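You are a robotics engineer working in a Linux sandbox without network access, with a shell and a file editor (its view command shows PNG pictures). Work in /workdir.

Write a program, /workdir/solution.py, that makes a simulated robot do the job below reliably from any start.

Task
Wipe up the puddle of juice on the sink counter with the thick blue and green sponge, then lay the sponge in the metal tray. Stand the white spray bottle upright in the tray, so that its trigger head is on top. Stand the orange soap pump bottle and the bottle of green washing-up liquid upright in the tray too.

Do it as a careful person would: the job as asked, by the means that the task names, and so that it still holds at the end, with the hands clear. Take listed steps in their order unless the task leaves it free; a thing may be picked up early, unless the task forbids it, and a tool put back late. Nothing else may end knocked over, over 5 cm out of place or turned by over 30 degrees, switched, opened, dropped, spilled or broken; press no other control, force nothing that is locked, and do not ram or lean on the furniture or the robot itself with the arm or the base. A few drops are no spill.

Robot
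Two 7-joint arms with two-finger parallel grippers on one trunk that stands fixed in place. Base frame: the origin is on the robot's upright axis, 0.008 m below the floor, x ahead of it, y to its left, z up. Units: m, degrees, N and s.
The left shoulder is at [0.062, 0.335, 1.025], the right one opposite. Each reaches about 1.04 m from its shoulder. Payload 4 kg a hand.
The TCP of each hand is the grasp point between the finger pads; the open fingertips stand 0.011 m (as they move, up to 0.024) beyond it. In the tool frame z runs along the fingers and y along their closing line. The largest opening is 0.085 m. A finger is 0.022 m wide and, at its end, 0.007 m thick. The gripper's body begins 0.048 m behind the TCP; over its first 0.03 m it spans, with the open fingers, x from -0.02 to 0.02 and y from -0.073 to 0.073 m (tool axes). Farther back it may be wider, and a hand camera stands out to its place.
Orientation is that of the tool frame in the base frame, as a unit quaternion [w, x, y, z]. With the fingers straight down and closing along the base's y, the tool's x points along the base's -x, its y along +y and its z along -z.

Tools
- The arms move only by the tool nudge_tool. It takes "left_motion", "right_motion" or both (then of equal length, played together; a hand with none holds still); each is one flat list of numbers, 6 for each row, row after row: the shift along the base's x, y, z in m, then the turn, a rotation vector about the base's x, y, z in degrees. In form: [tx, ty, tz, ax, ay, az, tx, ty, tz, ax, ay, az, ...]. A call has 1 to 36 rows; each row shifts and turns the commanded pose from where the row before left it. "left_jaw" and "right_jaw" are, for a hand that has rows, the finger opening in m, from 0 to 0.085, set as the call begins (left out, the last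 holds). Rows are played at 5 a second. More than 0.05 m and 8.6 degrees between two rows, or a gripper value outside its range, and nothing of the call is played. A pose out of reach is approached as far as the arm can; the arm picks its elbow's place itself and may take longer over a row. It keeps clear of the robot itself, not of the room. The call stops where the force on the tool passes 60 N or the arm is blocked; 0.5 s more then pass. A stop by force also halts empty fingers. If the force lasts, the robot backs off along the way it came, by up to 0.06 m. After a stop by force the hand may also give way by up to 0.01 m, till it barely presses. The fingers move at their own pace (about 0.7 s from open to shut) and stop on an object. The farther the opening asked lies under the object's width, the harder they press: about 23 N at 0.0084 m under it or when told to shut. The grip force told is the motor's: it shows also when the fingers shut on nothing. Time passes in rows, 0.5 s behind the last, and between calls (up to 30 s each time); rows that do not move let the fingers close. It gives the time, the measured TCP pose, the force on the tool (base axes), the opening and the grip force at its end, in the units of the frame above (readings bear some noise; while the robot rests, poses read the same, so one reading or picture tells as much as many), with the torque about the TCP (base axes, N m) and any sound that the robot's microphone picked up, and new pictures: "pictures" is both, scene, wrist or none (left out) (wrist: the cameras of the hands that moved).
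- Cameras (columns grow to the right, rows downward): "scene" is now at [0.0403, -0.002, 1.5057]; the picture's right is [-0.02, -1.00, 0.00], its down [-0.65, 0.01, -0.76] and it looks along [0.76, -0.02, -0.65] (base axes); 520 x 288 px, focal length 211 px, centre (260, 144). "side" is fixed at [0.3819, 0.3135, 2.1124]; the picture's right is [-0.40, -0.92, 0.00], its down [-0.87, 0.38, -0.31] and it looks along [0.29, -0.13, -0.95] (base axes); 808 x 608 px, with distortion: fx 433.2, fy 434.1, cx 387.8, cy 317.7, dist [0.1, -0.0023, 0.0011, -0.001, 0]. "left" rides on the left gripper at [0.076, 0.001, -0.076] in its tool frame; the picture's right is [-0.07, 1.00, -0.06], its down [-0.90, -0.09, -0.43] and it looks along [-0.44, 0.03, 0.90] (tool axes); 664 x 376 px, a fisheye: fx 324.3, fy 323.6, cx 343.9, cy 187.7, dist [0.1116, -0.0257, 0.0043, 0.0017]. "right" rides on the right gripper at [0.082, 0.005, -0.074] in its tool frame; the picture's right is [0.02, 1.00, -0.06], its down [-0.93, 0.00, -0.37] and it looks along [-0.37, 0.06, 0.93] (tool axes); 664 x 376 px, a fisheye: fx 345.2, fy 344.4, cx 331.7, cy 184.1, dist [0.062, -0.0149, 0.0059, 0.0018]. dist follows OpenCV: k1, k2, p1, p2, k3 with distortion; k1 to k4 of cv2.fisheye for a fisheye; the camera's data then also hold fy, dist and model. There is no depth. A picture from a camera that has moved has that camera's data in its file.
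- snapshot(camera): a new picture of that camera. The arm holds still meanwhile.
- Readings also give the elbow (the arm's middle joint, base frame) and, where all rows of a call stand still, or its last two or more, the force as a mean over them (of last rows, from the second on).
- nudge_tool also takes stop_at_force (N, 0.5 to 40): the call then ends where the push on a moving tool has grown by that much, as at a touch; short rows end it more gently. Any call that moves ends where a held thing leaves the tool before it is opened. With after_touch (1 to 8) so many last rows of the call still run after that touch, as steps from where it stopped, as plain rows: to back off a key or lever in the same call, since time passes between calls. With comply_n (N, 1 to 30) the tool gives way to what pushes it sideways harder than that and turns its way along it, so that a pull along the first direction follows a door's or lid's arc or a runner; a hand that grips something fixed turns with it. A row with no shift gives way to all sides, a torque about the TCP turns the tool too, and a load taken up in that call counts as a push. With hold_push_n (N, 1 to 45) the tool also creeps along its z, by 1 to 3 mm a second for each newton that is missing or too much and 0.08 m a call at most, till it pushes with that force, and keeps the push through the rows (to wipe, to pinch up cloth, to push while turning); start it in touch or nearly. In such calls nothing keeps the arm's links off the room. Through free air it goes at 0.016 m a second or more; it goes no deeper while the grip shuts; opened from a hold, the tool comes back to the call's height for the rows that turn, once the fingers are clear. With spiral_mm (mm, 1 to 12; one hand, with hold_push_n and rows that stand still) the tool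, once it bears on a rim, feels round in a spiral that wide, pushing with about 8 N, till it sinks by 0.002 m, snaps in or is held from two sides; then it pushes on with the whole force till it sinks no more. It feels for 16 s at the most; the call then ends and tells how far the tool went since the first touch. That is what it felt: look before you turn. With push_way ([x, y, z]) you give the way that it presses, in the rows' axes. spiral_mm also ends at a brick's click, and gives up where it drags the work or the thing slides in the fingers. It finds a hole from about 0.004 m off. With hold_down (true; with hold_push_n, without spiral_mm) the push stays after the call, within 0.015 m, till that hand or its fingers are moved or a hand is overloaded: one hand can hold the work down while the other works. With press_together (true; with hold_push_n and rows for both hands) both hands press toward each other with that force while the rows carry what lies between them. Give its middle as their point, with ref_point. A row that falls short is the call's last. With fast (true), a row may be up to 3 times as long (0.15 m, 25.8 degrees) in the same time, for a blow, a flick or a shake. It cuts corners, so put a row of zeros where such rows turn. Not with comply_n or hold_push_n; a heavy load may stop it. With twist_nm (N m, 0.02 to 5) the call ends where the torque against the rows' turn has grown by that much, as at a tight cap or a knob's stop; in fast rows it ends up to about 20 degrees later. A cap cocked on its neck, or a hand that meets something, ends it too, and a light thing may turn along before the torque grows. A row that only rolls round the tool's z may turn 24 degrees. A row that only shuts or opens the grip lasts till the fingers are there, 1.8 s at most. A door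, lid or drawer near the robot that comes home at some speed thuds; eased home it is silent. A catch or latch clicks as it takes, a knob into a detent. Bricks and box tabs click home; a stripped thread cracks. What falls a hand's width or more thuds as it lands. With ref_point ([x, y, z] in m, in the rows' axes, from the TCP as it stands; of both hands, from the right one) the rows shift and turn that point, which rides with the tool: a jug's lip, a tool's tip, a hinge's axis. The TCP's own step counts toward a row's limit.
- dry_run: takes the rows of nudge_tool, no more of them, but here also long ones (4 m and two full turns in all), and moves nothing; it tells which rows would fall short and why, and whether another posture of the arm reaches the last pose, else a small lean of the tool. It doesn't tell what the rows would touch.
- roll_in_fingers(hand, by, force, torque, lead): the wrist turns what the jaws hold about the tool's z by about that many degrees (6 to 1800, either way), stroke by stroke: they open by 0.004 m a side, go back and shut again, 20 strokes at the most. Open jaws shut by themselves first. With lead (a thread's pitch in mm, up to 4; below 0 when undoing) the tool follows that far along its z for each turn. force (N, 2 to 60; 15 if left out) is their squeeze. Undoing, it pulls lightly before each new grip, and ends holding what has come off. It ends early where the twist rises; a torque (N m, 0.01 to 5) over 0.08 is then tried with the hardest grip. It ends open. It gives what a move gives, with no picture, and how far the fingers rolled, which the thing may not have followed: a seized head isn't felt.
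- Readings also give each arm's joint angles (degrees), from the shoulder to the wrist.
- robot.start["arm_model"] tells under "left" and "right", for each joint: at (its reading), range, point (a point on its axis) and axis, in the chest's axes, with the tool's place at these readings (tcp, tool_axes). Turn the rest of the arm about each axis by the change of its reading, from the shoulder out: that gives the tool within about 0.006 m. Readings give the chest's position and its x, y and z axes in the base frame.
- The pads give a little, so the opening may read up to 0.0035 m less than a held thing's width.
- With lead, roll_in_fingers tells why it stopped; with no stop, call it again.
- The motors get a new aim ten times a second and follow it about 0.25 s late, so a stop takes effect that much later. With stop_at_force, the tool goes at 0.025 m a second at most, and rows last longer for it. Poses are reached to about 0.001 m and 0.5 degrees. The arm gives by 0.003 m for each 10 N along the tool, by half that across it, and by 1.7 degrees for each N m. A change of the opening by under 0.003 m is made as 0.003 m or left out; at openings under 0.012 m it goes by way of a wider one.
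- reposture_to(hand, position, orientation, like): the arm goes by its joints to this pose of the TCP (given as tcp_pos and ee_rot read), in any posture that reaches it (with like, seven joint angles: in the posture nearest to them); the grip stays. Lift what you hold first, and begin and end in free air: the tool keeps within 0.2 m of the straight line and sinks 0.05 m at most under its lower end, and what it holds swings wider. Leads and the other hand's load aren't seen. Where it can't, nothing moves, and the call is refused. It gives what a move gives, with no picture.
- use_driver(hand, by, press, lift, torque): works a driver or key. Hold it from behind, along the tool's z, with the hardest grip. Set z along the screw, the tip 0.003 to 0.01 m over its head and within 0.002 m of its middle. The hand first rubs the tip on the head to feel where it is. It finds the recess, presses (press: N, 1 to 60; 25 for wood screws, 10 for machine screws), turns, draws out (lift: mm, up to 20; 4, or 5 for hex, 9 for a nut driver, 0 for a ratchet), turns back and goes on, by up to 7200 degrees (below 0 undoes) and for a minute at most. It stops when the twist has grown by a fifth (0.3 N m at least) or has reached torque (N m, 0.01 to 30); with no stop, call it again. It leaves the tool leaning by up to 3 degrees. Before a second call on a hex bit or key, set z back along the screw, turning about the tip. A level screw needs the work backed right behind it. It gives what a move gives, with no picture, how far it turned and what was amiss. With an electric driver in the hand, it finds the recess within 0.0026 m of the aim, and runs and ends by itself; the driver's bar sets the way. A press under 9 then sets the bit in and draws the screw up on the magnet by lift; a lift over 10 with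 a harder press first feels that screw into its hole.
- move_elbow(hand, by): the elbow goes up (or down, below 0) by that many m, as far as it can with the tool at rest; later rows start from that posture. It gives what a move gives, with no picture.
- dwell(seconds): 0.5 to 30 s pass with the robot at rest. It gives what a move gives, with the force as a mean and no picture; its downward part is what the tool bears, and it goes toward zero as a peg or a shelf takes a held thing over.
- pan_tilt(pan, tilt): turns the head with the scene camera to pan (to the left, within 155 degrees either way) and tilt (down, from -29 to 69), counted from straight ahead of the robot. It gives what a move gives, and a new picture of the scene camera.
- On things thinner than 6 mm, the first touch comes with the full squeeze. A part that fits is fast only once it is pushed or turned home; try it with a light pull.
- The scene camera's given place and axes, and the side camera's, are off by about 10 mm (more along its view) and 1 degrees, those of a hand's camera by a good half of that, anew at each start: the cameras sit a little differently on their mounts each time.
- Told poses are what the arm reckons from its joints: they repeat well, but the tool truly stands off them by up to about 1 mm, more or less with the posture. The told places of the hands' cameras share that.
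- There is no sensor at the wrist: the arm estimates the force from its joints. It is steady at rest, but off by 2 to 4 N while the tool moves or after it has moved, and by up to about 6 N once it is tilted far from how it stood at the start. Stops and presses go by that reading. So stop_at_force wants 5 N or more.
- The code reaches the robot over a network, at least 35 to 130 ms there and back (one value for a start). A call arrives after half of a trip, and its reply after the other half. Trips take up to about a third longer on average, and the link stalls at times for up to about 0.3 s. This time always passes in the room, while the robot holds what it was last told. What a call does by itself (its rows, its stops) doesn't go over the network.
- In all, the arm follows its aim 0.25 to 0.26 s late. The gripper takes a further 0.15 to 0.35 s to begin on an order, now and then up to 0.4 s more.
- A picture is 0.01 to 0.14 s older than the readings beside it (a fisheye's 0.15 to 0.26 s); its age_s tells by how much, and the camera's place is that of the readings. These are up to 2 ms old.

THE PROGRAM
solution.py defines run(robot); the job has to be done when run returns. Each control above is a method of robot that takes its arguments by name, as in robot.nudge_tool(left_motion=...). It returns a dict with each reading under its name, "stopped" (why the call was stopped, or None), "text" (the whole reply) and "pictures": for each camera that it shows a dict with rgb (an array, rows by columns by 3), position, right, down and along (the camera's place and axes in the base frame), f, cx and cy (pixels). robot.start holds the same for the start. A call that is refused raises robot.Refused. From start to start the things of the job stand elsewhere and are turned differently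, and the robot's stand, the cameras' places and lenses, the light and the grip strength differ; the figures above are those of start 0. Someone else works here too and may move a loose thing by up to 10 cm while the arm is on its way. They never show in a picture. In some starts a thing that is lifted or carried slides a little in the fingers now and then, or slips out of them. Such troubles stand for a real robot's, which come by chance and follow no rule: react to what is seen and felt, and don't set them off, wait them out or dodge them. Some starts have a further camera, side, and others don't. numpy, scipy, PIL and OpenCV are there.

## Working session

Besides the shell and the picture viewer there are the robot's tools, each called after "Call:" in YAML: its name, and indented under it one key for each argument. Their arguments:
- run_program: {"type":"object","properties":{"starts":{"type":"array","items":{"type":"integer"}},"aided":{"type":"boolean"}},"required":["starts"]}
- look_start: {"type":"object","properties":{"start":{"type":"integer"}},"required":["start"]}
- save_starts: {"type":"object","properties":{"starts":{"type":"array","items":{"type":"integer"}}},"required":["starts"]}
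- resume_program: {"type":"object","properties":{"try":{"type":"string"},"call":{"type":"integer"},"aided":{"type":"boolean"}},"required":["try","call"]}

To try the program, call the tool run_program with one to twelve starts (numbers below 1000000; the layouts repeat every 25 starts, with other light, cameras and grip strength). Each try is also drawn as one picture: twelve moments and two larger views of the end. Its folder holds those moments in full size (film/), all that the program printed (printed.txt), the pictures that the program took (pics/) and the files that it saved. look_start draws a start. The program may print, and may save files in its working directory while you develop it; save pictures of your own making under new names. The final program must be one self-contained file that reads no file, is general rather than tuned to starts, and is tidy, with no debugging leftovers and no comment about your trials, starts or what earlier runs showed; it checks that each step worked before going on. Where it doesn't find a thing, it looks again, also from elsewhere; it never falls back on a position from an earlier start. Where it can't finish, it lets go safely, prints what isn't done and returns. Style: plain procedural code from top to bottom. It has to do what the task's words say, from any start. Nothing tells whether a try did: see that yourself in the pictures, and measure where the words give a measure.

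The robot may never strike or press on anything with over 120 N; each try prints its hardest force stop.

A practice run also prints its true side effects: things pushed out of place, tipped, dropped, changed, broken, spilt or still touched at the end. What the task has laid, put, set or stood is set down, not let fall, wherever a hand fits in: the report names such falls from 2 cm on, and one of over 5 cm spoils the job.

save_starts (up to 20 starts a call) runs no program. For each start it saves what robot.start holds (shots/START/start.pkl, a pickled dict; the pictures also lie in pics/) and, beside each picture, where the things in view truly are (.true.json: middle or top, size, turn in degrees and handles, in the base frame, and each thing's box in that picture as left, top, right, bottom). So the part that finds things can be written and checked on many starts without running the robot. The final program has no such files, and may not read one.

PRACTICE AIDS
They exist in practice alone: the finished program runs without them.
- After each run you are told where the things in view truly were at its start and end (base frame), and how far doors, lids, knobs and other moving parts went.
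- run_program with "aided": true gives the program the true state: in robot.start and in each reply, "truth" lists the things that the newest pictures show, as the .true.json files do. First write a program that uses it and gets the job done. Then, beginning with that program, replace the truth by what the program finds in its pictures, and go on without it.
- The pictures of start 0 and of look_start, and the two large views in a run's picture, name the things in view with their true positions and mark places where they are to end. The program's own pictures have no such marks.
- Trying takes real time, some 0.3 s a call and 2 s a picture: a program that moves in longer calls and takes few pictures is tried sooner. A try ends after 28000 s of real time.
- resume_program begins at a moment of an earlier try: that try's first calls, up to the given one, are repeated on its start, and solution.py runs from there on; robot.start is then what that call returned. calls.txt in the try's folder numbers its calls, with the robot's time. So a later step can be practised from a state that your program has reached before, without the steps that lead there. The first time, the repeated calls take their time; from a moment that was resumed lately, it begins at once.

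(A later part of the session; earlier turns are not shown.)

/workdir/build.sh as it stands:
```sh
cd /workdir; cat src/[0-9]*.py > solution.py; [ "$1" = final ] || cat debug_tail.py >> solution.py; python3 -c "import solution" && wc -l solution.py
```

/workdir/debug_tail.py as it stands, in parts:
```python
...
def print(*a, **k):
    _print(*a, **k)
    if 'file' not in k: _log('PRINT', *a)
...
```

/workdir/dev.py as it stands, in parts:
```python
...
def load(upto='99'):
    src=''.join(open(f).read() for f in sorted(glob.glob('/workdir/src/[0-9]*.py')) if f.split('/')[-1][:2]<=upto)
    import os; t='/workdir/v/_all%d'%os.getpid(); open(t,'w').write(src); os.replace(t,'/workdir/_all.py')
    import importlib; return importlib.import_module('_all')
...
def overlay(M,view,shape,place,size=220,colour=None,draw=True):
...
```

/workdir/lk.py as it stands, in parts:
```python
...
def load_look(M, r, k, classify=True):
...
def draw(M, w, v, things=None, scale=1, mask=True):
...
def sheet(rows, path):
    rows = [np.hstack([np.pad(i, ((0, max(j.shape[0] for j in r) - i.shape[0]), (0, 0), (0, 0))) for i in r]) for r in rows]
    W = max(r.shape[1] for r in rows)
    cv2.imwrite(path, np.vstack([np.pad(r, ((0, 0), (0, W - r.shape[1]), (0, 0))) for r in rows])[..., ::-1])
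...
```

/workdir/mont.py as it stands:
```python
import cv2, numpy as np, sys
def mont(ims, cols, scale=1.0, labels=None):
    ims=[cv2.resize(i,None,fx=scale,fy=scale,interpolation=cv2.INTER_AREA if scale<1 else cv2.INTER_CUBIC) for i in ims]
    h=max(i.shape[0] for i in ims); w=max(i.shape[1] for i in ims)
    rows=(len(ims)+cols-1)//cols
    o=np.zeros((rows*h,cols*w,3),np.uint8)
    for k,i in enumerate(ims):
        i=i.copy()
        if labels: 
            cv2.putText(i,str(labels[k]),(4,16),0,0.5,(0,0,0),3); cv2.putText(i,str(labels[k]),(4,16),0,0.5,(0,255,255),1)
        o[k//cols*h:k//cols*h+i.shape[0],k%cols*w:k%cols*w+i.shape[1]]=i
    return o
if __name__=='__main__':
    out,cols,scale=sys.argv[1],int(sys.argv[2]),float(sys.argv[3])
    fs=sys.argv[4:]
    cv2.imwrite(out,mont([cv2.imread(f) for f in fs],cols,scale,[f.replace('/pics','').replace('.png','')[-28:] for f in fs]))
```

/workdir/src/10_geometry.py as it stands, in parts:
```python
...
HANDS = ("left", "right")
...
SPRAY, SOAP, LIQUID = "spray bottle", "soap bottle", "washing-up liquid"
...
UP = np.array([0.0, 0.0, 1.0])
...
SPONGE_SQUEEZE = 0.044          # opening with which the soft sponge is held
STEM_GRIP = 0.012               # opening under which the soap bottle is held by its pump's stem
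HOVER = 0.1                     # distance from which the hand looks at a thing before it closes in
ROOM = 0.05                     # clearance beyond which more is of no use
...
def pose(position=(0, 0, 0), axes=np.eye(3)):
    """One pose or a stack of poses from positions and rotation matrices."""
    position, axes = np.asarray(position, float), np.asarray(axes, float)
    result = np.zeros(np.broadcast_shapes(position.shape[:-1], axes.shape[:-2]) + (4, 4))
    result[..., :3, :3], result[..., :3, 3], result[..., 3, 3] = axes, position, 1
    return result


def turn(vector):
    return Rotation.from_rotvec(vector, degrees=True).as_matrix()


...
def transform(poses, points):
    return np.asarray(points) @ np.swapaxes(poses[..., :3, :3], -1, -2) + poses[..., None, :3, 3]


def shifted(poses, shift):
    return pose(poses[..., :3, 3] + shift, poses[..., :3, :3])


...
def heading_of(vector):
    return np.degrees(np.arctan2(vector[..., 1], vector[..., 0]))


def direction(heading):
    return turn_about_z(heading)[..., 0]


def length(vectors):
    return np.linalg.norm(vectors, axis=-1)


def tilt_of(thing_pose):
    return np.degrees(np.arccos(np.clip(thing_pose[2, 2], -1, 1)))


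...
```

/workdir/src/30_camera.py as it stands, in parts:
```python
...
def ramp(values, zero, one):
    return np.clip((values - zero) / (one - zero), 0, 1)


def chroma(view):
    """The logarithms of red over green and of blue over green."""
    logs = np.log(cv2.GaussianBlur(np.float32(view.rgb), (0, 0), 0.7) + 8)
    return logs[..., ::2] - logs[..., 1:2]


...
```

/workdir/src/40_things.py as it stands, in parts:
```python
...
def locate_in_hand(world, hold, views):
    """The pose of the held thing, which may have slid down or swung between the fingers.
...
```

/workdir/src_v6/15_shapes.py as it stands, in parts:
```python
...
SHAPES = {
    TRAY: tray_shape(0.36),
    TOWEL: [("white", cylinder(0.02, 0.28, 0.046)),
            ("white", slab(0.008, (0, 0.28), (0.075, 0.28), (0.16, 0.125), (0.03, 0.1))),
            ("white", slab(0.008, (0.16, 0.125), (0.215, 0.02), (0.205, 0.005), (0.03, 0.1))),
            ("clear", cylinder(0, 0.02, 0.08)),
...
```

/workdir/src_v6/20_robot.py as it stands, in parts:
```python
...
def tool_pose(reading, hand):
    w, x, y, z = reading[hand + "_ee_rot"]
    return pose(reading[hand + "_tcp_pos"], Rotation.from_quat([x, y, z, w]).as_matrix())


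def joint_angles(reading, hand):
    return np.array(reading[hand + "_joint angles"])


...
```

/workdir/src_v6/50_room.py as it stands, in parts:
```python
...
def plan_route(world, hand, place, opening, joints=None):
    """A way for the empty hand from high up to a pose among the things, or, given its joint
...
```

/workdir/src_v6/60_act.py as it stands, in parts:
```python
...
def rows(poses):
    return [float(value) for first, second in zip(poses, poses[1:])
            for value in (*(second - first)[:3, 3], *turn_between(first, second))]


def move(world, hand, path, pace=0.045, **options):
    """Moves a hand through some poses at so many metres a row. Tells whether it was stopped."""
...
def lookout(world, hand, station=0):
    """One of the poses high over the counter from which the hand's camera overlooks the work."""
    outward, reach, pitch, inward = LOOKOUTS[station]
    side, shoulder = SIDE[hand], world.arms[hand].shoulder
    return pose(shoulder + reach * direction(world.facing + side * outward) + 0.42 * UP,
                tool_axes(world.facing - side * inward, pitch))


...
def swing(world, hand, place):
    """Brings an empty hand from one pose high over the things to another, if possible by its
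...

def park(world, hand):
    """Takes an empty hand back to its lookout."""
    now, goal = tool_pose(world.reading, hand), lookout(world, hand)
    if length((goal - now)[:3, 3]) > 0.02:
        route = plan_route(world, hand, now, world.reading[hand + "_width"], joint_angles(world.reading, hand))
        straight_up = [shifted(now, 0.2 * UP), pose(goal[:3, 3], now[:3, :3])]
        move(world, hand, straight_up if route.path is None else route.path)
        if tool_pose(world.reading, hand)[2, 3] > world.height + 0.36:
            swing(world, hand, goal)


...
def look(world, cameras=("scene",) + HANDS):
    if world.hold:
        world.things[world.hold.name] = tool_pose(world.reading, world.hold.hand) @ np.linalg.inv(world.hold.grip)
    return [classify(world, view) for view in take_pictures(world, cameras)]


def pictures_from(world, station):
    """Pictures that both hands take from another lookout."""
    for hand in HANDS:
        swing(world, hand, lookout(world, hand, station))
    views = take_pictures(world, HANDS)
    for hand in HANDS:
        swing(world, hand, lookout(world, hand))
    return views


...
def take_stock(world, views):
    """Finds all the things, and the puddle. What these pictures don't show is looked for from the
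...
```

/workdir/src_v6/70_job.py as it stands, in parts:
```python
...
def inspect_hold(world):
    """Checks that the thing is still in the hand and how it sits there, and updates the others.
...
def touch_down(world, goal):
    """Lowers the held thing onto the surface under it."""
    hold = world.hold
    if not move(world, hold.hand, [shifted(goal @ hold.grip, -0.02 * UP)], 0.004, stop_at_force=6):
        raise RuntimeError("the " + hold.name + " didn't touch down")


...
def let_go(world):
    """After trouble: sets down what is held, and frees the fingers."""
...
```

View /workdir/v/pm.png

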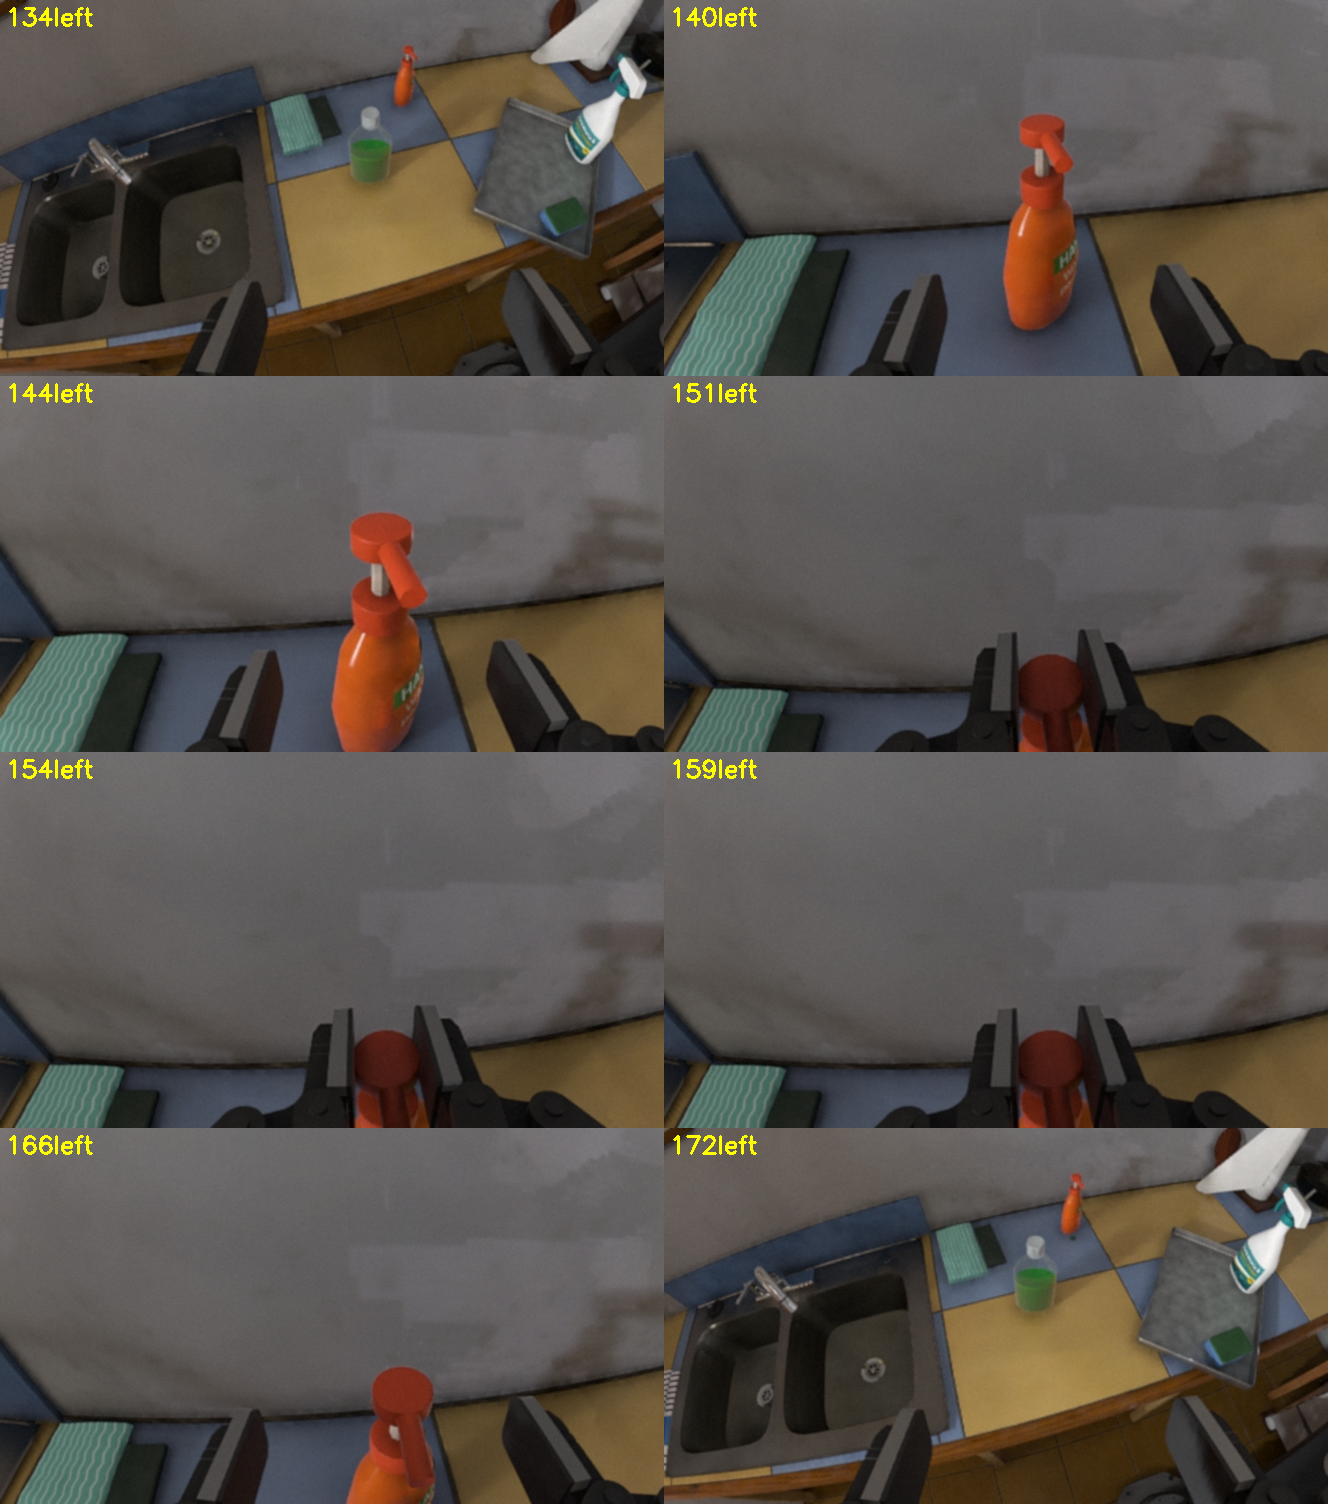

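```bash
cd /workdir && cat dev.py | head -60; cat lk.py; cat > t62.py <<'E'
import glob,pickle,numpy as np
for f in sorted(glob.glob('runs/0[2-4]*/log.txt')):
    lines=open(f).read().split('\n')
    w=None;k=None;last=None
    for l in lines:
        if ' w 0.' in l: w=float(l.split(' w ')[1].split()[0]); tcp=l.split('] F')[0].split('[')[-1]
        if 'LOOK' in l: k=l.split('LOOK')[1].split()[0]
        if 'INHAND soap' in l and w and 0.012<w<0.0248:
            print(f[5:-8],k,w,tcp,l[15:130])
E
python3 t62.py
```

```text
import glob,pickle,json,sys,time
from mont import mont
def load(upto='99'):
    src=''.join(open(f).read() for f in sorted(glob.glob('/workdir/src/[0-9]*.py')) if f.split('/')[-1][:2]<=upto)
    import os; t='/workdir/v/_all%d'%os.getpid(); open(t,'w').write(src); os.replace(t,'/workdir/_all.py')
    import importlib; return importlib.import_module('_all')
def surveys():
    d={}
    for f in glob.glob('/workdir/runs/00[56]_start*/survey.pkl'):
        d[int(f.split('start')[1].split('/')[0])]=f
    for s in sorted(d): yield s,pickle.load(open(d[s],'rb'))
def truth0(s):
    d={}
    for f in glob.glob(f'/workdir/shots/{s}/pics/*.true.json'):
        for o in json.load(open(f))['things']: d[o['name']]=o
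    return d
def survey_world(M,o):
    import numpy as np
    w=M.SimpleNamespace(arms={h:M.arm_from_model(o[0],h) for h in M.HANDS},casts={},things={},shapes=dict(M.SHAPES),mounts={c:np.eye(4) for c in('left','right','scene')})
    views=[M.make_view(w,c,p,r) for r in o for c,p in r['pictures'].items() if c!='side' and not (c=='scene' and r is o[0])]
    return w,views
def true_poses(M,things):
    import numpy as np
    d={o['name']:o for o in things} if isinstance(things,list) else things; out={}
    for n,k in(('spray bottle',M.SPRAY),('hand soap bottle',M.SOAP),('washing-up liquid bottle',M.LIQUID),('baking tray',M.TRAY)):
        if n in d:
            o=d[n]; yaw=o['yaw']+(180 if k==M.SPRAY else 0)
            if k==M.SPRAY and 'spray bottle trigger' in d and o['tilt']<30:
                t=np.array(d['spray bottle trigger']['centre'])-o['centre']
                if abs(M.wrap(M.heading_of(t)-yaw))>90: yaw+=180
            p=np.array(o['centre'])-[0,0,o['size'][2]/2]
            if k==M.SPRAY: p=p-0.003*M.direction(yaw)
            out[k]=M.pose(p,M.turn_about_z(yaw))
    if 'sponge' in d:
        o=d['sponge']; c=np.array(o['corners'])[:,:2]; a,b=c[1]-c[0]+c[2]-c[3],c[2]-c[1]+c[3]-c[0]
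        e=a if np.linalg.norm(a)>np.linalg.norm(b) else b
        out[M.SPONGE]=M.pose(np.array(o['centre'])-[0,0,0.0165],M.turn_about_z(M.heading_of(e)))
    return out
def calibrated(M,only=None):
    cal=pickle.load(open('/workdir/cal.pkl','rb'))
    for s,o in surveys():
        if only and s not in only: continue
        w,views=survey_world(M,o); w.mounts,w.casts,w.height=cal[s]
        for v in views: v.pose=v.told@w.mounts[v.camera]; M.classify(w,v)
        yield s,w,views
def overlay(M,view,shape,place,size=220,colour=None,draw=True):
    import numpy as np,cv2
    px=M.project(view,M.transform(place,M.corners(shape))); c=(px.max(0)+px.min(0))/2; r=np.ptp(px,axis=0).max()*0.6; k=size/2/r
    A=np.array([[k,0,size/2-k*c[0]],[0,k,size/2-k*c[1]]])
    src=view.rgb[...,::-1] if colour is None else np.uint8(np.dstack([view.colours[colour]*255]*3))
    im=cv2.warpAffine(np.ascontiguousarray(src),A,(size,size),flags=cv2.INTER_CUBIC)
    for col,p in shape if draw else []:
        h=cv2.convexHull(np.int32(((M.project(view,M.transform(place,p))-c)*k+size/2)*16)); cv2.polylines(im,[h],True,(255,0,255),1,cv2.LINE_AA,4)
    return im
"""Helpers for the look dumps."""
import pickle, glob, sys, cv2, numpy as np
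from types import SimpleNamespace
import dev
def run_dir(r):
    return sorted(glob.glob('/workdir/runs/%03d_start%s' % (int(str(r).split(':')[0]), (str(r) + ':*').split(':')[1])))[0]
def load_look(M, r, k, classify=True):
    d = pickle.load(open('%s/look%02d.pkl' % (run_dir(r), int(k)), 'rb'))
    w = SimpleNamespace(**d['world'])
    vs = []
    for v in d['views']:
        v = SimpleNamespace(**v); v.rgb = cv2.imdecode(v.rgb, 1)
        vs.append(M.classify(w, v) if classify else v)
    tray = w.shapes[M.TRAY]; w.shapes = dict(M.SHAPES); w.shapes[M.TRAY] = M.tray_shape(2 * M.corners(tray)[:, 0].max() + 0.0003)
    return w, vs, d['truth']
def draw(M, w, v, things=None, scale=1, mask=True):
    im = cv2.resize(v.rgb, None, fx=scale, fy=scale, interpolation=cv2.INTER_CUBIC)
    if mask:
        cs, _ = cv2.findContours(cv2.resize(np.uint8(v.hidden), None, fx=scale, fy=scale, interpolation=0), cv2.RETR_LIST, cv2.CHAIN_APPROX_NONE)
        cv2.drawContours(im, cs, -1, (255, 0, 0), 1)
    for n, p in (things or w.things).items():
        for c, pts in w.shapes[n]:
            px = (M.project(v, M.transform(p, pts)) + .5) * scale - .5
            if abs(px).max() < 3000: cv2.polylines(im, [cv2.convexHull(np.int32(np.round(px * 16)))], True, (255, 0, 255), 1, cv2.LINE_AA, 4)
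    return im
def sheet(rows, path):
    rows = [np.hstack([np.pad(i, ((0, max(j.shape[0] for j in r) - i.shape[0]), (0, 0), (0, 0))) for i in r]) for r in rows]
    W = max(r.shape[1] for r in rows)
    cv2.imwrite(path, np.vstack([np.pad(r, ((0, 0), (0, W - r.shape[1]), (0, 0))) for r in rows])[..., ::-1])
if __name__ == '__main__':
    M = dev.load(); rows = []
    for k in sys.argv[2:]:
        w, vs, t = load_look(M, sys.argv[1], k)
        rows.append([draw(M, w, v) for v in vs])
    sheet(rows, '/workdir/v/lk.png')
020_start41 3 0.0243 0.9939, 0.0495, 1.1296  soap b at [0.992, 0.03, 1.036] yaw 14 tilt 9 ERR [6, 4, -9] dyaw 10 truetilt 15 slid 32 | before  at [0.993, 0.031
020_start41 4 0.0243 0.974, 0.033, 1.1272  soap b at [0.983, 0.024, 1.032] yaw 16 tilt 0 ERR [7, 6, -9] dyaw 11 truetilt 6 slid 32 | before  at [0.984, 0.024
020_start41 5 0.024 0.9749, 0.0311, 1.0734  soap b at [0.983, 0.024, 0.979] yaw 14 tilt 1 ERR [4, 3, -8] dyaw 14 truetilt 3 slid 32 | before  at [0.986, 0.022
021_start61 23 0.0237 0.6326, -0.8141, 1.0946  soap b at [0.628, -0.813, 0.98] yaw -88 tilt 3 ERR [0, -6, -8] dyaw -4 truetilt 4 slid 52 | before  at [0.64, -0.8
021_start61 24 0.0237 0.6326, -0.8141, 1.0946  soap b at [0.628, -0.813, 0.98] yaw -88 tilt 3 ERR [0, -6, -7] dyaw -4 truetilt 4 slid 52 | before  at [0.628, -0.
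021_start61 25 0.0237 0.6284, -0.8056, 1.0928  soap b at [0.625, -0.807, 0.976] yaw -86 tilt 0 ERR [-1, -4, -9] dyaw -2 truetilt 1 slid 54 | before  at [0.627, -
025_start41 3 0.0243 0.994, 0.0497, 1.1212  soap b at [0.99, 0.031, 1.033] yaw 11 tilt 11 ERR [4, 5, -3] dyaw 7 truetilt 15 slid 1 | before  at [0.991, 0.03, 
025_start41 4 0.0243 0.9763, 0.0262, 1.1228  soap b at [0.983, 0.018, 1.033] yaw 11 tilt 0 ERR [4, 4, -2] dyaw 6 truetilt 4 slid 1 | before  at [0.983, 0.02, 1
025_start41 5 0.0243 0.9761, 0.0255, 1.0742  soap b at [0.984, 0.019, 0.984] yaw 12 tilt 0 ERR [4, 3, -3] dyaw 7 truetilt 3 slid 1 | before  at [0.985, 0.018, 
027_start41 3 0.0243 0.9934, 0.0494, 1.1208  soap b at [0.989, 0.03, 1.033] yaw 15 tilt 11 ERR [3, 4, -4] dyaw 11 truetilt 15 slid 1 | before  at [0.991, 0.029
027_start41 4 0.0243 0.9786, 0.0258, 1.123  soap b at [0.983, 0.018, 1.033] yaw 12 tilt 0 ERR [4, 3, -3] dyaw 11 truetilt 4 slid 1 | before  at [0.984, 0.019,
027_start41 5 0.0243 0.9786, 0.0257, 1.0745  soap b at [0.982, 0.017, 0.985] yaw 11 tilt 1 ERR [2, 2, -2] dyaw 11 truetilt 3 slid 1 | before  at [0.984, 0.018,
028_start41 3 0.0243 0.9942, 0.0495, 1.1205  soap b at [0.99, 0.03, 1.032] yaw 13 tilt 11 ERR [4, 4, -4] dyaw 9 truetilt 15 slid 1 | before  at [0.992, 0.03, 1
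028_start41 4 0.0243 0.976, 0.0273, 1.1233  soap b at [0.982, 0.02, 1.033] yaw 11 tilt 0 ERR [4, 5, -3] dyaw 8 truetilt 4 slid 1 | before  at [0.982, 0.021, 1
028_start41 5 0.0243 0.9776, 0.0265, 1.0746  soap b at [0.985, 0.019, 0.985] yaw 12 tilt 1 ERR [5, 4, -2] dyaw 9 truetilt 4 slid 1 | before  at [0.985, 0.019, 
030_start2 26 0.0229 0.918, -0.1905, 1.1022  soap b at [0.922, -0.187, 1.013] yaw -91 tilt 2 ERR [7, 0, -5] dyaw 30 truetilt 5 slid 26 | before  at [0.924, -0.
030_start2 27 0.0229 0.918, -0.1905, 1.1022  soap b at [0.922, -0.187, 1.012] yaw -82 tilt 2 ERR [7, 0, -6] dyaw 39 truetilt 5 slid 0 | before  at [0.922, -0.1
030_start2 28 0.0229 0.9125, -0.1929, 1.08  soap b at [0.92, -0.188, 0.99] yaw -83 tilt 1 ERR [7, 0, -5] dyaw 38 truetilt 3 slid 1 | before  at [0.92, -0.188,
032_start80 27 0.0235 0.979, 0.0954, 1.0898  soap b at [0.987, 0.096, 1.009] yaw 180 tilt 0 ERR [-2, -3, 6] dyaw 9 truetilt 2 slid 19 | before  at [0.987, 0.09
032_start80 28 0.0235 0.979, 0.0954, 1.0898  soap b at [0.987, 0.096, 1.009] yaw 179 tilt 0 ERR [-2, -3, 6] dyaw 8 truetilt 2 slid 0 | before  at [0.987, 0.096
032_start80 29 0.0235 0.9781, 0.095, 1.0694  soap b at [0.988, 0.097, 0.988] yaw 178 tilt 1 ERR [-1, -1, 6] dyaw 7 truetilt 3 slid 0 | before  at [0.987, 0.096
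032_start82 39 0.0243 0.9795, -0.1491, 1.0884  soap b at [0.987, -0.146, 1.007] yaw 97 tilt 0 ERR [-14, 15, 7] dyaw 1 truetilt 13 slid 18 | before  at [0.986, -0
032_start82 40 0.0243 0.9795, -0.1491, 1.0884  soap b at [0.988, -0.146, 1.006] yaw 100 tilt 1 ERR [-13, 15, 6] dyaw 4 truetilt 13 slid 1 | before  at [0.987, -0
032_start82 41 0.0243 0.9799, -0.1497, 1.0729  soap b at [0.989, -0.147, 0.991] yaw 98 tilt 1 ERR [-13, 13, 7] dyaw 2 truetilt 12 slid 1 | before  at [0.989, -0.
033_start100 27 0.0244 0.9377, 0.1225, 1.1037  soap b at [0.951, 0.116, 1.005] yaw 79 tilt 5 ERR [2, 3, -3] dyaw -1 truetilt 7 slid 34 | before  at [0.944, 0.122
033_start100 28 0.0244 0.9377, 0.1225, 1.1037  soap b at [0.951, 0.116, 1.004] yaw 80 tilt 5 ERR [2, 3, -4] dyaw -0 truetilt 7 slid 1 | before  at [0.951, 0.116,
033_start100 29 0.0244 0.9317, 0.1093, 1.0939  soap b at [0.94, 0.112, 0.993] yaw 80 tilt 1 ERR [2, 4, -4] dyaw -0 truetilt 1 slid 1 | before  at [0.94, 0.111, 0
033_start100 34 0.0232 0.9343, 0.1092, 1.1046  soap b at [0.942, 0.112, 0.999] yaw 83 tilt 0 ERR [1, 2, 0] dyaw -4 truetilt 1 slid 41 | before  at [0.941, 0.108,
033_start100 35 0.0232 0.9343, 0.1092, 1.1046  soap b at [0.942, 0.112, 0.999] yaw 83 tilt 0 ERR [1, 2, 0] dyaw -4 truetilt 1 slid 0 | before  at [0.942, 0.112, 
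033_start100 36 0.0232 0.9329, 0.1107, 1.1016  soap b at [0.941, 0.113, 0.996] yaw 84 tilt 0 ERR [1, 3, -1] dyaw -3 truetilt 0 slid 0 | before  at [0.942, 0.112,
033_start107 22 0.0231 0.977, -0.1462, 1.087  soap b at [0.986, -0.147, 0.98] yaw 96 tilt 0 ERR [3, -2, -7] dyaw 3 truetilt 1 slid 44 | before  at [0.985, -0.14
033_start107 23 0.0231 0.977, -0.1462, 1.087  soap b at [0.986, -0.147, 0.98] yaw 96 tilt 0 ERR [3, -2, -7] dyaw 3 truetilt 1 slid 0 | before  at [0.986, -0.147
033_start107 24 0.0231 0.9778, -0.1455, 1.1336  soap b at [0.987, -0.148, 1.027] yaw 98 tilt 0 ERR [4, -3, -5] dyaw 5 truetilt 1 slid 0 | before  at [0.987, -0.14
033_start107 25 0.0231 0.8892, -0.1228, 1.1334  soap b at [0.899, -0.125, 1.026] yaw 96 tilt 0 ERR [4, -3, -7] dyaw 3 truetilt 1 slid 0 | before  at [0.898, -0.12
033_start107 26 0.0231 0.8954, -0.129, 1.0818  soap b at [0.905, -0.131, 0.975] yaw 96 tilt 0 ERR [4, -3, -7] dyaw 4 truetilt 1 slid 0 | before  at [0.905, -0.13
045_start5115 10 0.0232 0.8806, 0.0842, 1.0941  soap b at [0.888, 0.082, 1.004] yaw -17 tilt 2 ERR [2, 1, 18] dyaw -3 truetilt 3 slid 27 | before  at [0.887, 0.08
045_start5115 11 0.0232 0.8806, 0.0842, 1.0941  soap b at [0.888, 0.082, 1.004] yaw -17 tilt 2 ERR [2, 1, 18] dyaw -3 truetilt 3 slid 27 | before  at [0.888, 0.08
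045_start5115 12 0.0232 0.8849, 0.0789, 1.092  soap b at [0.889, 0.081, 1.002] yaw -17 tilt 0 ERR [1, 2, 17] dyaw -4 truetilt 1 slid -0 | before  at [0.891, 0.07
045_start5115 13 0.0232 0.8863, 0.0777, 1.0915  soap b at [0.89, 0.08, 0.999] yaw -18 tilt 0 ERR [2, 2, 14] dyaw -4 truetilt 1 slid 2 | before  at [0.89, 0.08, 1.
045_start5115 14 0.0232 0.8863, 0.0776, 1.0916  soap b at [0.89, 0.08, 0.999] yaw -17 tilt 0 ERR [1, 1, 14] dyaw -4 truetilt 0 slid 2 | before  at [0.89, 0.08, 0.
```

```bash
cd /workdir && cat > t63.py <<'E'
import dev, lk, numpy as np, cv2
M=dev.load(); rows=[]
for r,k in (('45:5115',11),('32:80',28),('33:107',23),('21:61',24)):
    w,vs,t=lk.load_look(M,r,k)
    own=[v for v in vs if v.camera==w.hold.hand][0]
    row=[lk.draw(M,w,own,scale=2)[400:,440:980], np.uint8(np.dstack([cv2.resize(own.colours['orange'],None,fx=2,fy=2)*255]*3))[400:,440:980]]
    row+=[dev.overlay(M,v,M.SHAPES[M.SOAP],w.things[M.SOAP],size=352)[...,::-1] for v in vs if v is not own]
    rows.append(row)
lk.sheet(rows,'v/lk.png')
E
python3 t63.py
```

```text
(no output)
```

View /workdir/v/lk.png

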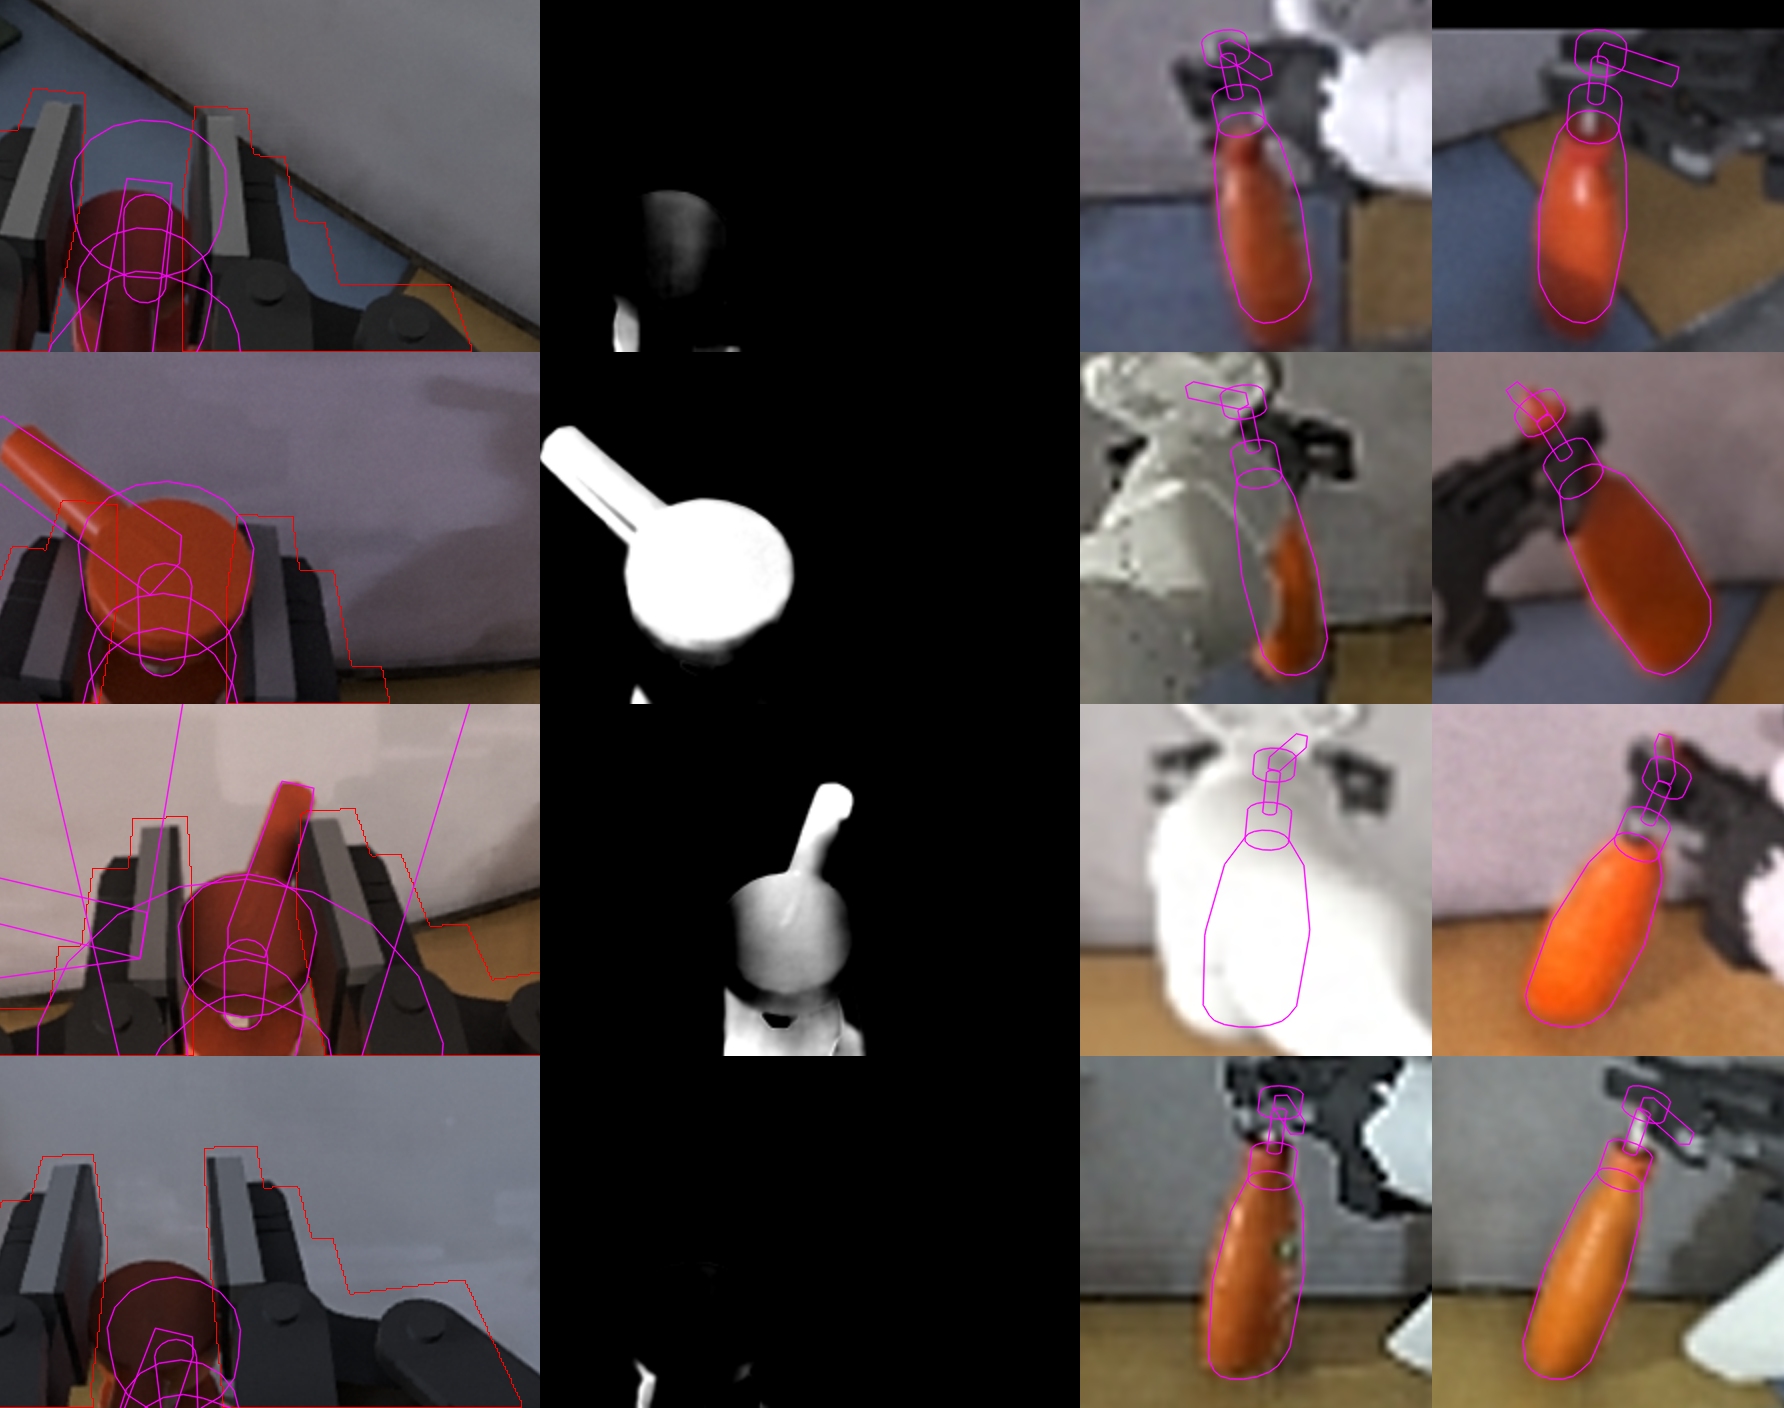

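```bash
cd /workdir && cat > t64.py <<'E'
import dev, lk, numpy as np, cv2, glob, sys
M=dev.load(); out=[]
cases=[]
for f in sorted(glob.glob('runs/0[2-4]*/log.txt')):
    w=None;k=None;n=0
    for l in open(f):
        if ' w 0.' in l: w=float(l.split(' w ')[1].split()[0])
        if 'LOOK' in l: k=l.split('LOOK')[1].split()[0]
        if 'INHAND soap' in l and w and w>0.012 and 'ERR' in l:
            n+=1
            if w<0.0248 or (f[5:8] in('032','033') and n%2): cases.append((f[5:8]+':'+f.split('start')[1][:-8],int(k),w))
for r,k,wd in cases:
    try: w,vs,t=lk.load_look(M,r,k)
    except Exception as e: continue
    if not hasattr(w.hold,'taken'): w.hold.taken=w.hold.grip
    res=[]
    own=[v for v in vs if v.camera==w.hold.hand][0]
    red,blue=np.moveaxis(M.chroma(own)-w.casts[own.camera],-1,0); base=own.colours['orange']
    for var in (base, np.maximum(base,M.ramp(red,0.5,0.8)), M.ramp(red,0.28,0.55)):
        own.colours['orange']=var
        p=M.locate_in_hand(w,w.hold,vs)
        e=(M.transform(p,[(0,0,0.069)])[0]-t[M.SOAP]['centre'])*1000
        res+= [np.hypot(*e[:2]),e[2],M.tilt_of(p)-t[M.SOAP]['tilt']]
    out.append([wd]+res)
    if wd<0.0248: print(r,k,wd,np.int32(np.round(res)).reshape(3,3).tolist())
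o=np.array(out); g=o[o[:,0]>0.0248][:,1:]
print(len(g),'rms',np.sqrt((g**2).mean(0)).round(1),'max',abs(g).max(0).round(0))
E
timeout 550 python3 t64.py
```

```text
020:41 3 0.0243 [[8, -9, -6], [9, -9, -6], [9, -9, -6]]
020:41 4 0.0243 [[9, -9, -6], [8, -8, -5], [8, -8, -5]]
020:41 5 0.024 [[5, -8, -2], [5, -8, -2], [5, -8, -2]]
021:61 23 0.0237 [[6, -8, -1], [6, -6, -4], [6, -7, -2]]
021:61 24 0.0237 [[6, -7, -1], [6, -7, -1], [6, -7, -1]]
021:61 25 0.0237 [[4, -9, -1], [6, -10, -1], [5, -7, -1]]
025:41 3 0.0243 [[6, -3, -4], [6, -3, -4], [6, -3, -4]]
025:41 4 0.0243 [[6, -2, -4], [5, -2, -4], [5, -2, -3]]
025:41 5 0.0243 [[5, -3, -3], [5, -3, -3], [5, -3, -2]]
027:41 3 0.0243 [[5, -4, -4], [5, -4, -4], [5, -4, -4]]
027:41 4 0.0243 [[5, -3, -4], [5, -3, -4], [5, -3, -3]]
027:41 5 0.0243 [[3, -2, -2], [3, -2, -2], [3, -2, -2]]
028:41 3 0.0243 [[6, -4, -4], [6, -4, -4], [6, -4, -4]]
028:41 4 0.0243 [[6, -3, -4], [6, -3, -4], [5, -3, -3]]
028:41 5 0.0243 [[6, -2, -3], [6, -2, -3], [6, -2, -3]]
030:2 26 0.0229 [[7, -5, -3], [7, -5, -3], [6, -3, -3]]
030:2 27 0.0229 [[7, -6, -3], [6, -6, -3], [8, -9, -3]]
030:2 28 0.0229 [[7, -5, -2], [7, -5, -3], [7, -5, -3]]
032:80 27 0.0235 [[4, 6, -2], [4, 6, -2], [4, 6, -2]]
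032:80 28 0.0235 [[4, 6, -2], [4, 6, -2], [4, 6, -2]]
032:80 29 0.0235 [[2, 6, -2], [2, 6, -2], [2, 6, -2]]
032:82 39 0.0243 [[20, 7, -13], [20, 7, -13], [20, 7, -13]]
032:82 40 0.0243 [[20, 6, -12], [20, 6, -12], [20, 6, -12]]
032:82 41 0.0243 [[18, 7, -11], [18, 4, -10], [18, 4, -10]]
033:100 27 0.0244 [[3, -3, -2], [3, -3, -2], [3, -3, -2]]
033:100 28 0.0244 [[4, -4, -2], [4, -4, -2], [4, -4, -2]]
033:100 29 0.0244 [[4, -4, 0], [3, -4, -1], [3, -4, -1]]
033:100 34 0.0232 [[2, 0, -1], [2, 0, -1], [1, 0, 0]]
033:100 35 0.0232 [[2, 0, -1], [2, 0, -1], [2, 0, -1]]
033:100 36 0.0232 [[3, -1, 0], [3, -1, 1], [3, -1, 1]]
033:107 22 0.0231 [[4, -7, -1], [4, -7, -1], [4, -7, -1]]
033:107 23 0.0231 [[4, -7, -1], [4, -7, -1], [4, -7, -1]]
033:107 24 0.0231 [[5, -5, -1], [4, -6, -1], [5, -6, -1]]
033:107 25 0.0231 [[5, -7, -1], [6, -7, -1], [5, -7, -1]]
033:107 26 0.0231 [[5, -7, -1], [5, -7, -1], [5, -7, -1]]
045:5115 10 0.0232 [[2, 18, -1], [3, 14, -1], [3, 14, -1]]
045:5115 11 0.0232 [[2, 18, -1], [2, 13, -1], [2, 13, -1]]
045:5115 12 0.0232 [[2, 17, -1], [3, 11, -1], [3, 11, -1]]
045:5115 13 0.0232 [[3, 14, -1], [3, 13, -1], [3, 13, -1]]
045:5115 14 0.0232 [[1, 14, 0], [1, 10, 0], [1, 10, 0]]
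66 rms [3.2 2.5 1.3 3.2 2.6 1.4 3.1 2.5 1.3] max [7. 7. 4. 6. 7. 4. 6. 6. 4.]
```

```bash
cd /workdir && cat > solution.py <<'E'
def run(robot):
    r = robot.start
    print(r['left_tcp_pos'], r['left_force'], r['left_width'])
    r = robot.nudge_tool(left_motion=[0, 0, -0.001, 0, 0, 0] * 30, stop_at_force=5)
    print(r['left_tcp_pos'], r['left_force'], r['left_width'], r['stopped'])
    r = robot.snapshot(camera='right')
    print([(t['name'], t['centre'], t.get('tilt')) for t in r['truth'] if 'soap' in t['name']])
E
```

```text
(no output)
```

Call:
resume_program:
  try: "046_start58203"
  call: 143
  aided: true

```text
start 58203: the program ran to its end; ended at 177 s after 2 calls; force stops 0; side effects: hand soap pump is still touched; picture: runs/049_start58203/film.png
truly, at the start (base frame, m): sponge middle [0.519, 0.536, 0.944]; baking tray middle [0.61, -0.058, 0.941], turned 134.0 degrees; spray bottle middle [0.614, -0.513, 1.062], turned 130.0 degrees; hand soap bottle middle [0.941, 0.174, 0.996], turned -52.0 degrees; washing-up liquid bottle middle [0.747, 0.343, 1.029], turned -109.0 degrees
truly, at the end (base frame, m): sponge middle [0.482, -0.021, 0.949]; baking tray middle [0.61, -0.058, 0.941], turned 134.0 degrees; spray bottle middle [0.636, -0.204, 1.067], turned 164.0 degrees; hand soap bottle middle [0.946, 0.169, 0.997], turned -59.0 degrees; washing-up liquid bottle middle [0.747, 0.343, 1.029], turned -109.0 degrees; hand soap pump middle [0.944, 0.174, 1.092], slid to 0.0007 (shut 0.0, open 0.012); washing-up liquid cap middle [0.747, 0.343, 1.122], turned -109.0 degrees; scouring pad middle [0.958, 0.393, 0.931], turned -179.0 degrees; dish cloth middle [0.962, 0.477, 0.933], its own corners [[1.058, 0.523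, 0.93], [0.869, 0.522, 0.93], [0.868, 0.518, 0.936], [1.055, 0.521, 0.936]], 58% lying open
truly, parts that move: hand soap pump slides from 0 (shut) to 12 (open) mm: -0 at the start, -0 to 0.7 on the way, 0.7 at the end; hanging paper towel turns from 0 (shut) to 50 (open) degrees: -0 at the start, -0 to -0 on the way, -0 at the end
[0.9393, 0.1747, 1.1042] [-5.3, 2.7, 2.6] 0.0236
[0.9402, 0.1751, 1.1038] [-5.2, 2.8, 2.0] 0.0236 stopped in row 12 (left hand): the force on the tool changed by as much as was asked; the commanded pose now lies on the row's line, as far along as the tool got
[('hand soap bottle', [0.946, 0.169, 0.997], 4), ('hand soap pump', [0.944, 0.174, 1.092], None)]
```

```bash
cd /workdir && cp solution_final_v6.py solution.py
```

```text
(no output)
```

```bash
cd /workdir && cat resume_tail.py resume2_tail.py && python3 - <<'E'
def sub(path, pairs):
    s = open(path).read()
    for a, b in pairs:
        assert s.count(a) == 1, (path, a, s.count(a))
        s = s.replace(a, b)
    open(path, 'w').write(s)
sub('src/10_geometry.py', [("STEM_GRIP = 0.012               # opening under which the soap bottle is held by its pump's stem\n",
 "HEAD_GRIP = 0.024               # opening under which the soap bottle is held by its pump's head\nSTEM_GRIP = 0.012               # and under which it is held by the pump's stem\n")])
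sub('src/70_job.py', [('''    """Lowers the held thing onto the surface under it."""
    hold = world.hold
    if not move(world''', '''    """Lowers the held thing until it is felt to touch down. A bottle that hangs by its pump's head
    is lowered by sight, since a touch would press the pump."""
    hold = world.hold
    if hold.name == SOAP and STEM_GRIP < world.reading[hold.hand + "_width"] < HEAD_GRIP:
        move(world, hold.hand, [goal @ hold.grip], 0.002, stop_at_force=5)
    elif not move(world''')])
sub('src/60_act.py', [('''def park(world, hand):
    """Takes an empty hand back to its lookout."""
    now, goal = tool_pose(world.reading, hand), lookout(world, hand)
    if length((goal - now)[:3, 3]) > 0.02:
        route = plan_route(world, hand, now, world.reading[hand + "_width"], joint_angles(world.reading, hand))
        straight_up = [shifted(now, 0.2 * UP), pose(goal[:3, 3], now[:3, :3])]
        move(world, hand, straight_up if route.path is None else route.path)
        if tool_pose(world.reading, hand)[2, 3] > world.height + 0.36:
            swing(world, hand, goal)
''', '''def raise_arm(world, hand):
    """Lifts the whole arm about its shoulder."""
    now, shoulder = tool_pose(world.reading, hand), world.arms[hand].shoulder
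    lean = turn(20 * direction(heading_of(now[:3, 3] - shoulder) - 90))
    move(world, hand, [pose(shoulder, lean) @ shifted(now, -shoulder)])


def park(world, hand):
    """Takes an empty hand back to its lookout."""
    now, goal = tool_pose(world.reading, hand), lookout(world, hand)
    if length((goal - now)[:3, 3]) < 0.02:
        return
    route = plan_route(world, hand, now, world.reading[hand + "_width"], joint_angles(world.reading, hand))
    move(world, hand, [shifted(now, 0.2 * UP)] if route.path is None else route.path)
    for _ in range(4):
        if tool_pose(world.reading, hand)[2, 3] > world.height + 0.36:
            swing(world, hand, goal)
            return
        raise_arm(world, hand)
'''), ('''    for hand in HANDS:
        now, shoulder = tool_pose(world.reading, hand), world.arms[hand].shoulder
        lean = turn(20 * direction(heading_of(now[:3, 3] - shoulder) - 90))
        move(world, hand, [pose(shoulder, lean) @ shifted(now, -shoulder)])
''', '''    for hand in HANDS:
        raise_arm(world, hand)
''')])
E
python3 - <<'E'
import pickle
for r,k in (('030_start2',26),('032_start80',27),('033_start100',34),('033_start107',22),('021_start61',23),('045_start5115',10)):
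    d=pickle.load(open(f'/workdir/runs/{r}/look{k:02d}.pkl','rb')); print(r,k,d['call'],d['world']['hold'].hand,d['world']['reading']['clock'],list(d['world']))
E
```

```text
# ---- practice harness: goes on from a logged look
def survey(world):
    d = _pk.load(open('/workdir/runs/RUN/lookKK.pkl', 'rb'))
    vars(world).update({k: v for k, v in d['world'].items() if k != 'reading'})
    if world.hold:
        inspect_hold(world)
        world.hold.taken = world.hold.grip
        let_go(world)
    for hand in HANDS:
        park(world, hand)
    take_stock(world, look(world))

# ---- practice harness: goes on from a logged look, with the fingers already open and the bottle hooked
def survey(world):
    global set_jaw, lower
    d = _pk.load(open('/workdir/runs/RUN/lookKK.pkl', 'rb'))
    vars(world).update({k: v for k, v in d['world'].items() if k != 'reading'})
    hand, name = world.hold.hand, world.hold.name
    if grips(world, hand):
        release(world, hand)
    else:
        world.hold, sj, lo = None, set_jaw, lower
        def set_jaw(*a): globals()['set_jaw'] = sj
        def lower(*a): globals()['lower'] = lo
        leave_standing(world, hand, name)
        move(world, hand, [backed(tool_pose(world.reading, hand), 0.06)], 0.02)
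    park(world, hand)
    take_stock(world, look(world))
def work(world): pass
030_start2 26 139 right 185.8 ['facing', 'hold', 'puddle', 'arms', 'things', 'shapes', 'mounts', 'casts', 'height', 'wallward', 'front', 'back', 'reading']
032_start80 27 146 left 209.4 ['facing', 'hold', 'puddle', 'arms', 'things', 'shapes', 'mounts', 'casts', 'height', 'wallward', 'front', 'back', 'reading']
033_start100 34 186 left 293.1 ['facing', 'hold', 'puddle', 'arms', 'things', 'shapes', 'mounts', 'casts', 'height', 'wallward', 'front', 'back', 'reading']
033_start107 22 125 right 208.6 ['facing', 'hold', 'puddle', 'arms', 'things', 'shapes', 'mounts', 'casts', 'height', 'wallward', 'front', 'back', 'reading']
021_start61 23 125 right 191.2 ['facing', 'hold', 'puddle', 'arms', 'things', 'shapes', 'mounts', 'casts', 'height', 'wallward', 'front', 'back', 'reading']
045_start5115 10 53 right 269.8 ['facing', 'hold', 'puddle', 'arms', 'things', 'shapes', 'mounts', 'casts', 'height', 'wallward', 'front', 'back', 'reading']
```

```bash
cd /workdir && cat > head_tail.py <<'E'


# ---- practice harness: goes on from a logged look at which the soap hangs by its pump's head
def survey(world):
    ds = [_pk.load(open('/workdir/runs/%s/look%02d.pkl' % c, 'rb')) for c in (('030_start2',26),('032_start80',27),('033_start100',34),('033_start107',22),('021_start61',23))]
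    d = min(ds, key=lambda d: length(np.subtract(d['world']['reading'][d['world']['hold'].hand + '_tcp_pos'], world.reading[d['world']['hold'].hand + '_tcp_pos'])))
    vars(world).update({k: v for k, v in d['world'].items() if k not in ('reading', 'shapes')})
    world.hold.taken = world.hold.grip
    inspect_hold(world)
    let_go(world)
    for hand in HANDS:
        park(world, hand)
    take_stock(world, look(world))
def work(world): pass
E
bash build.sh && cat head_tail.py >> solution.py
```

```text
1694 solution.py
```

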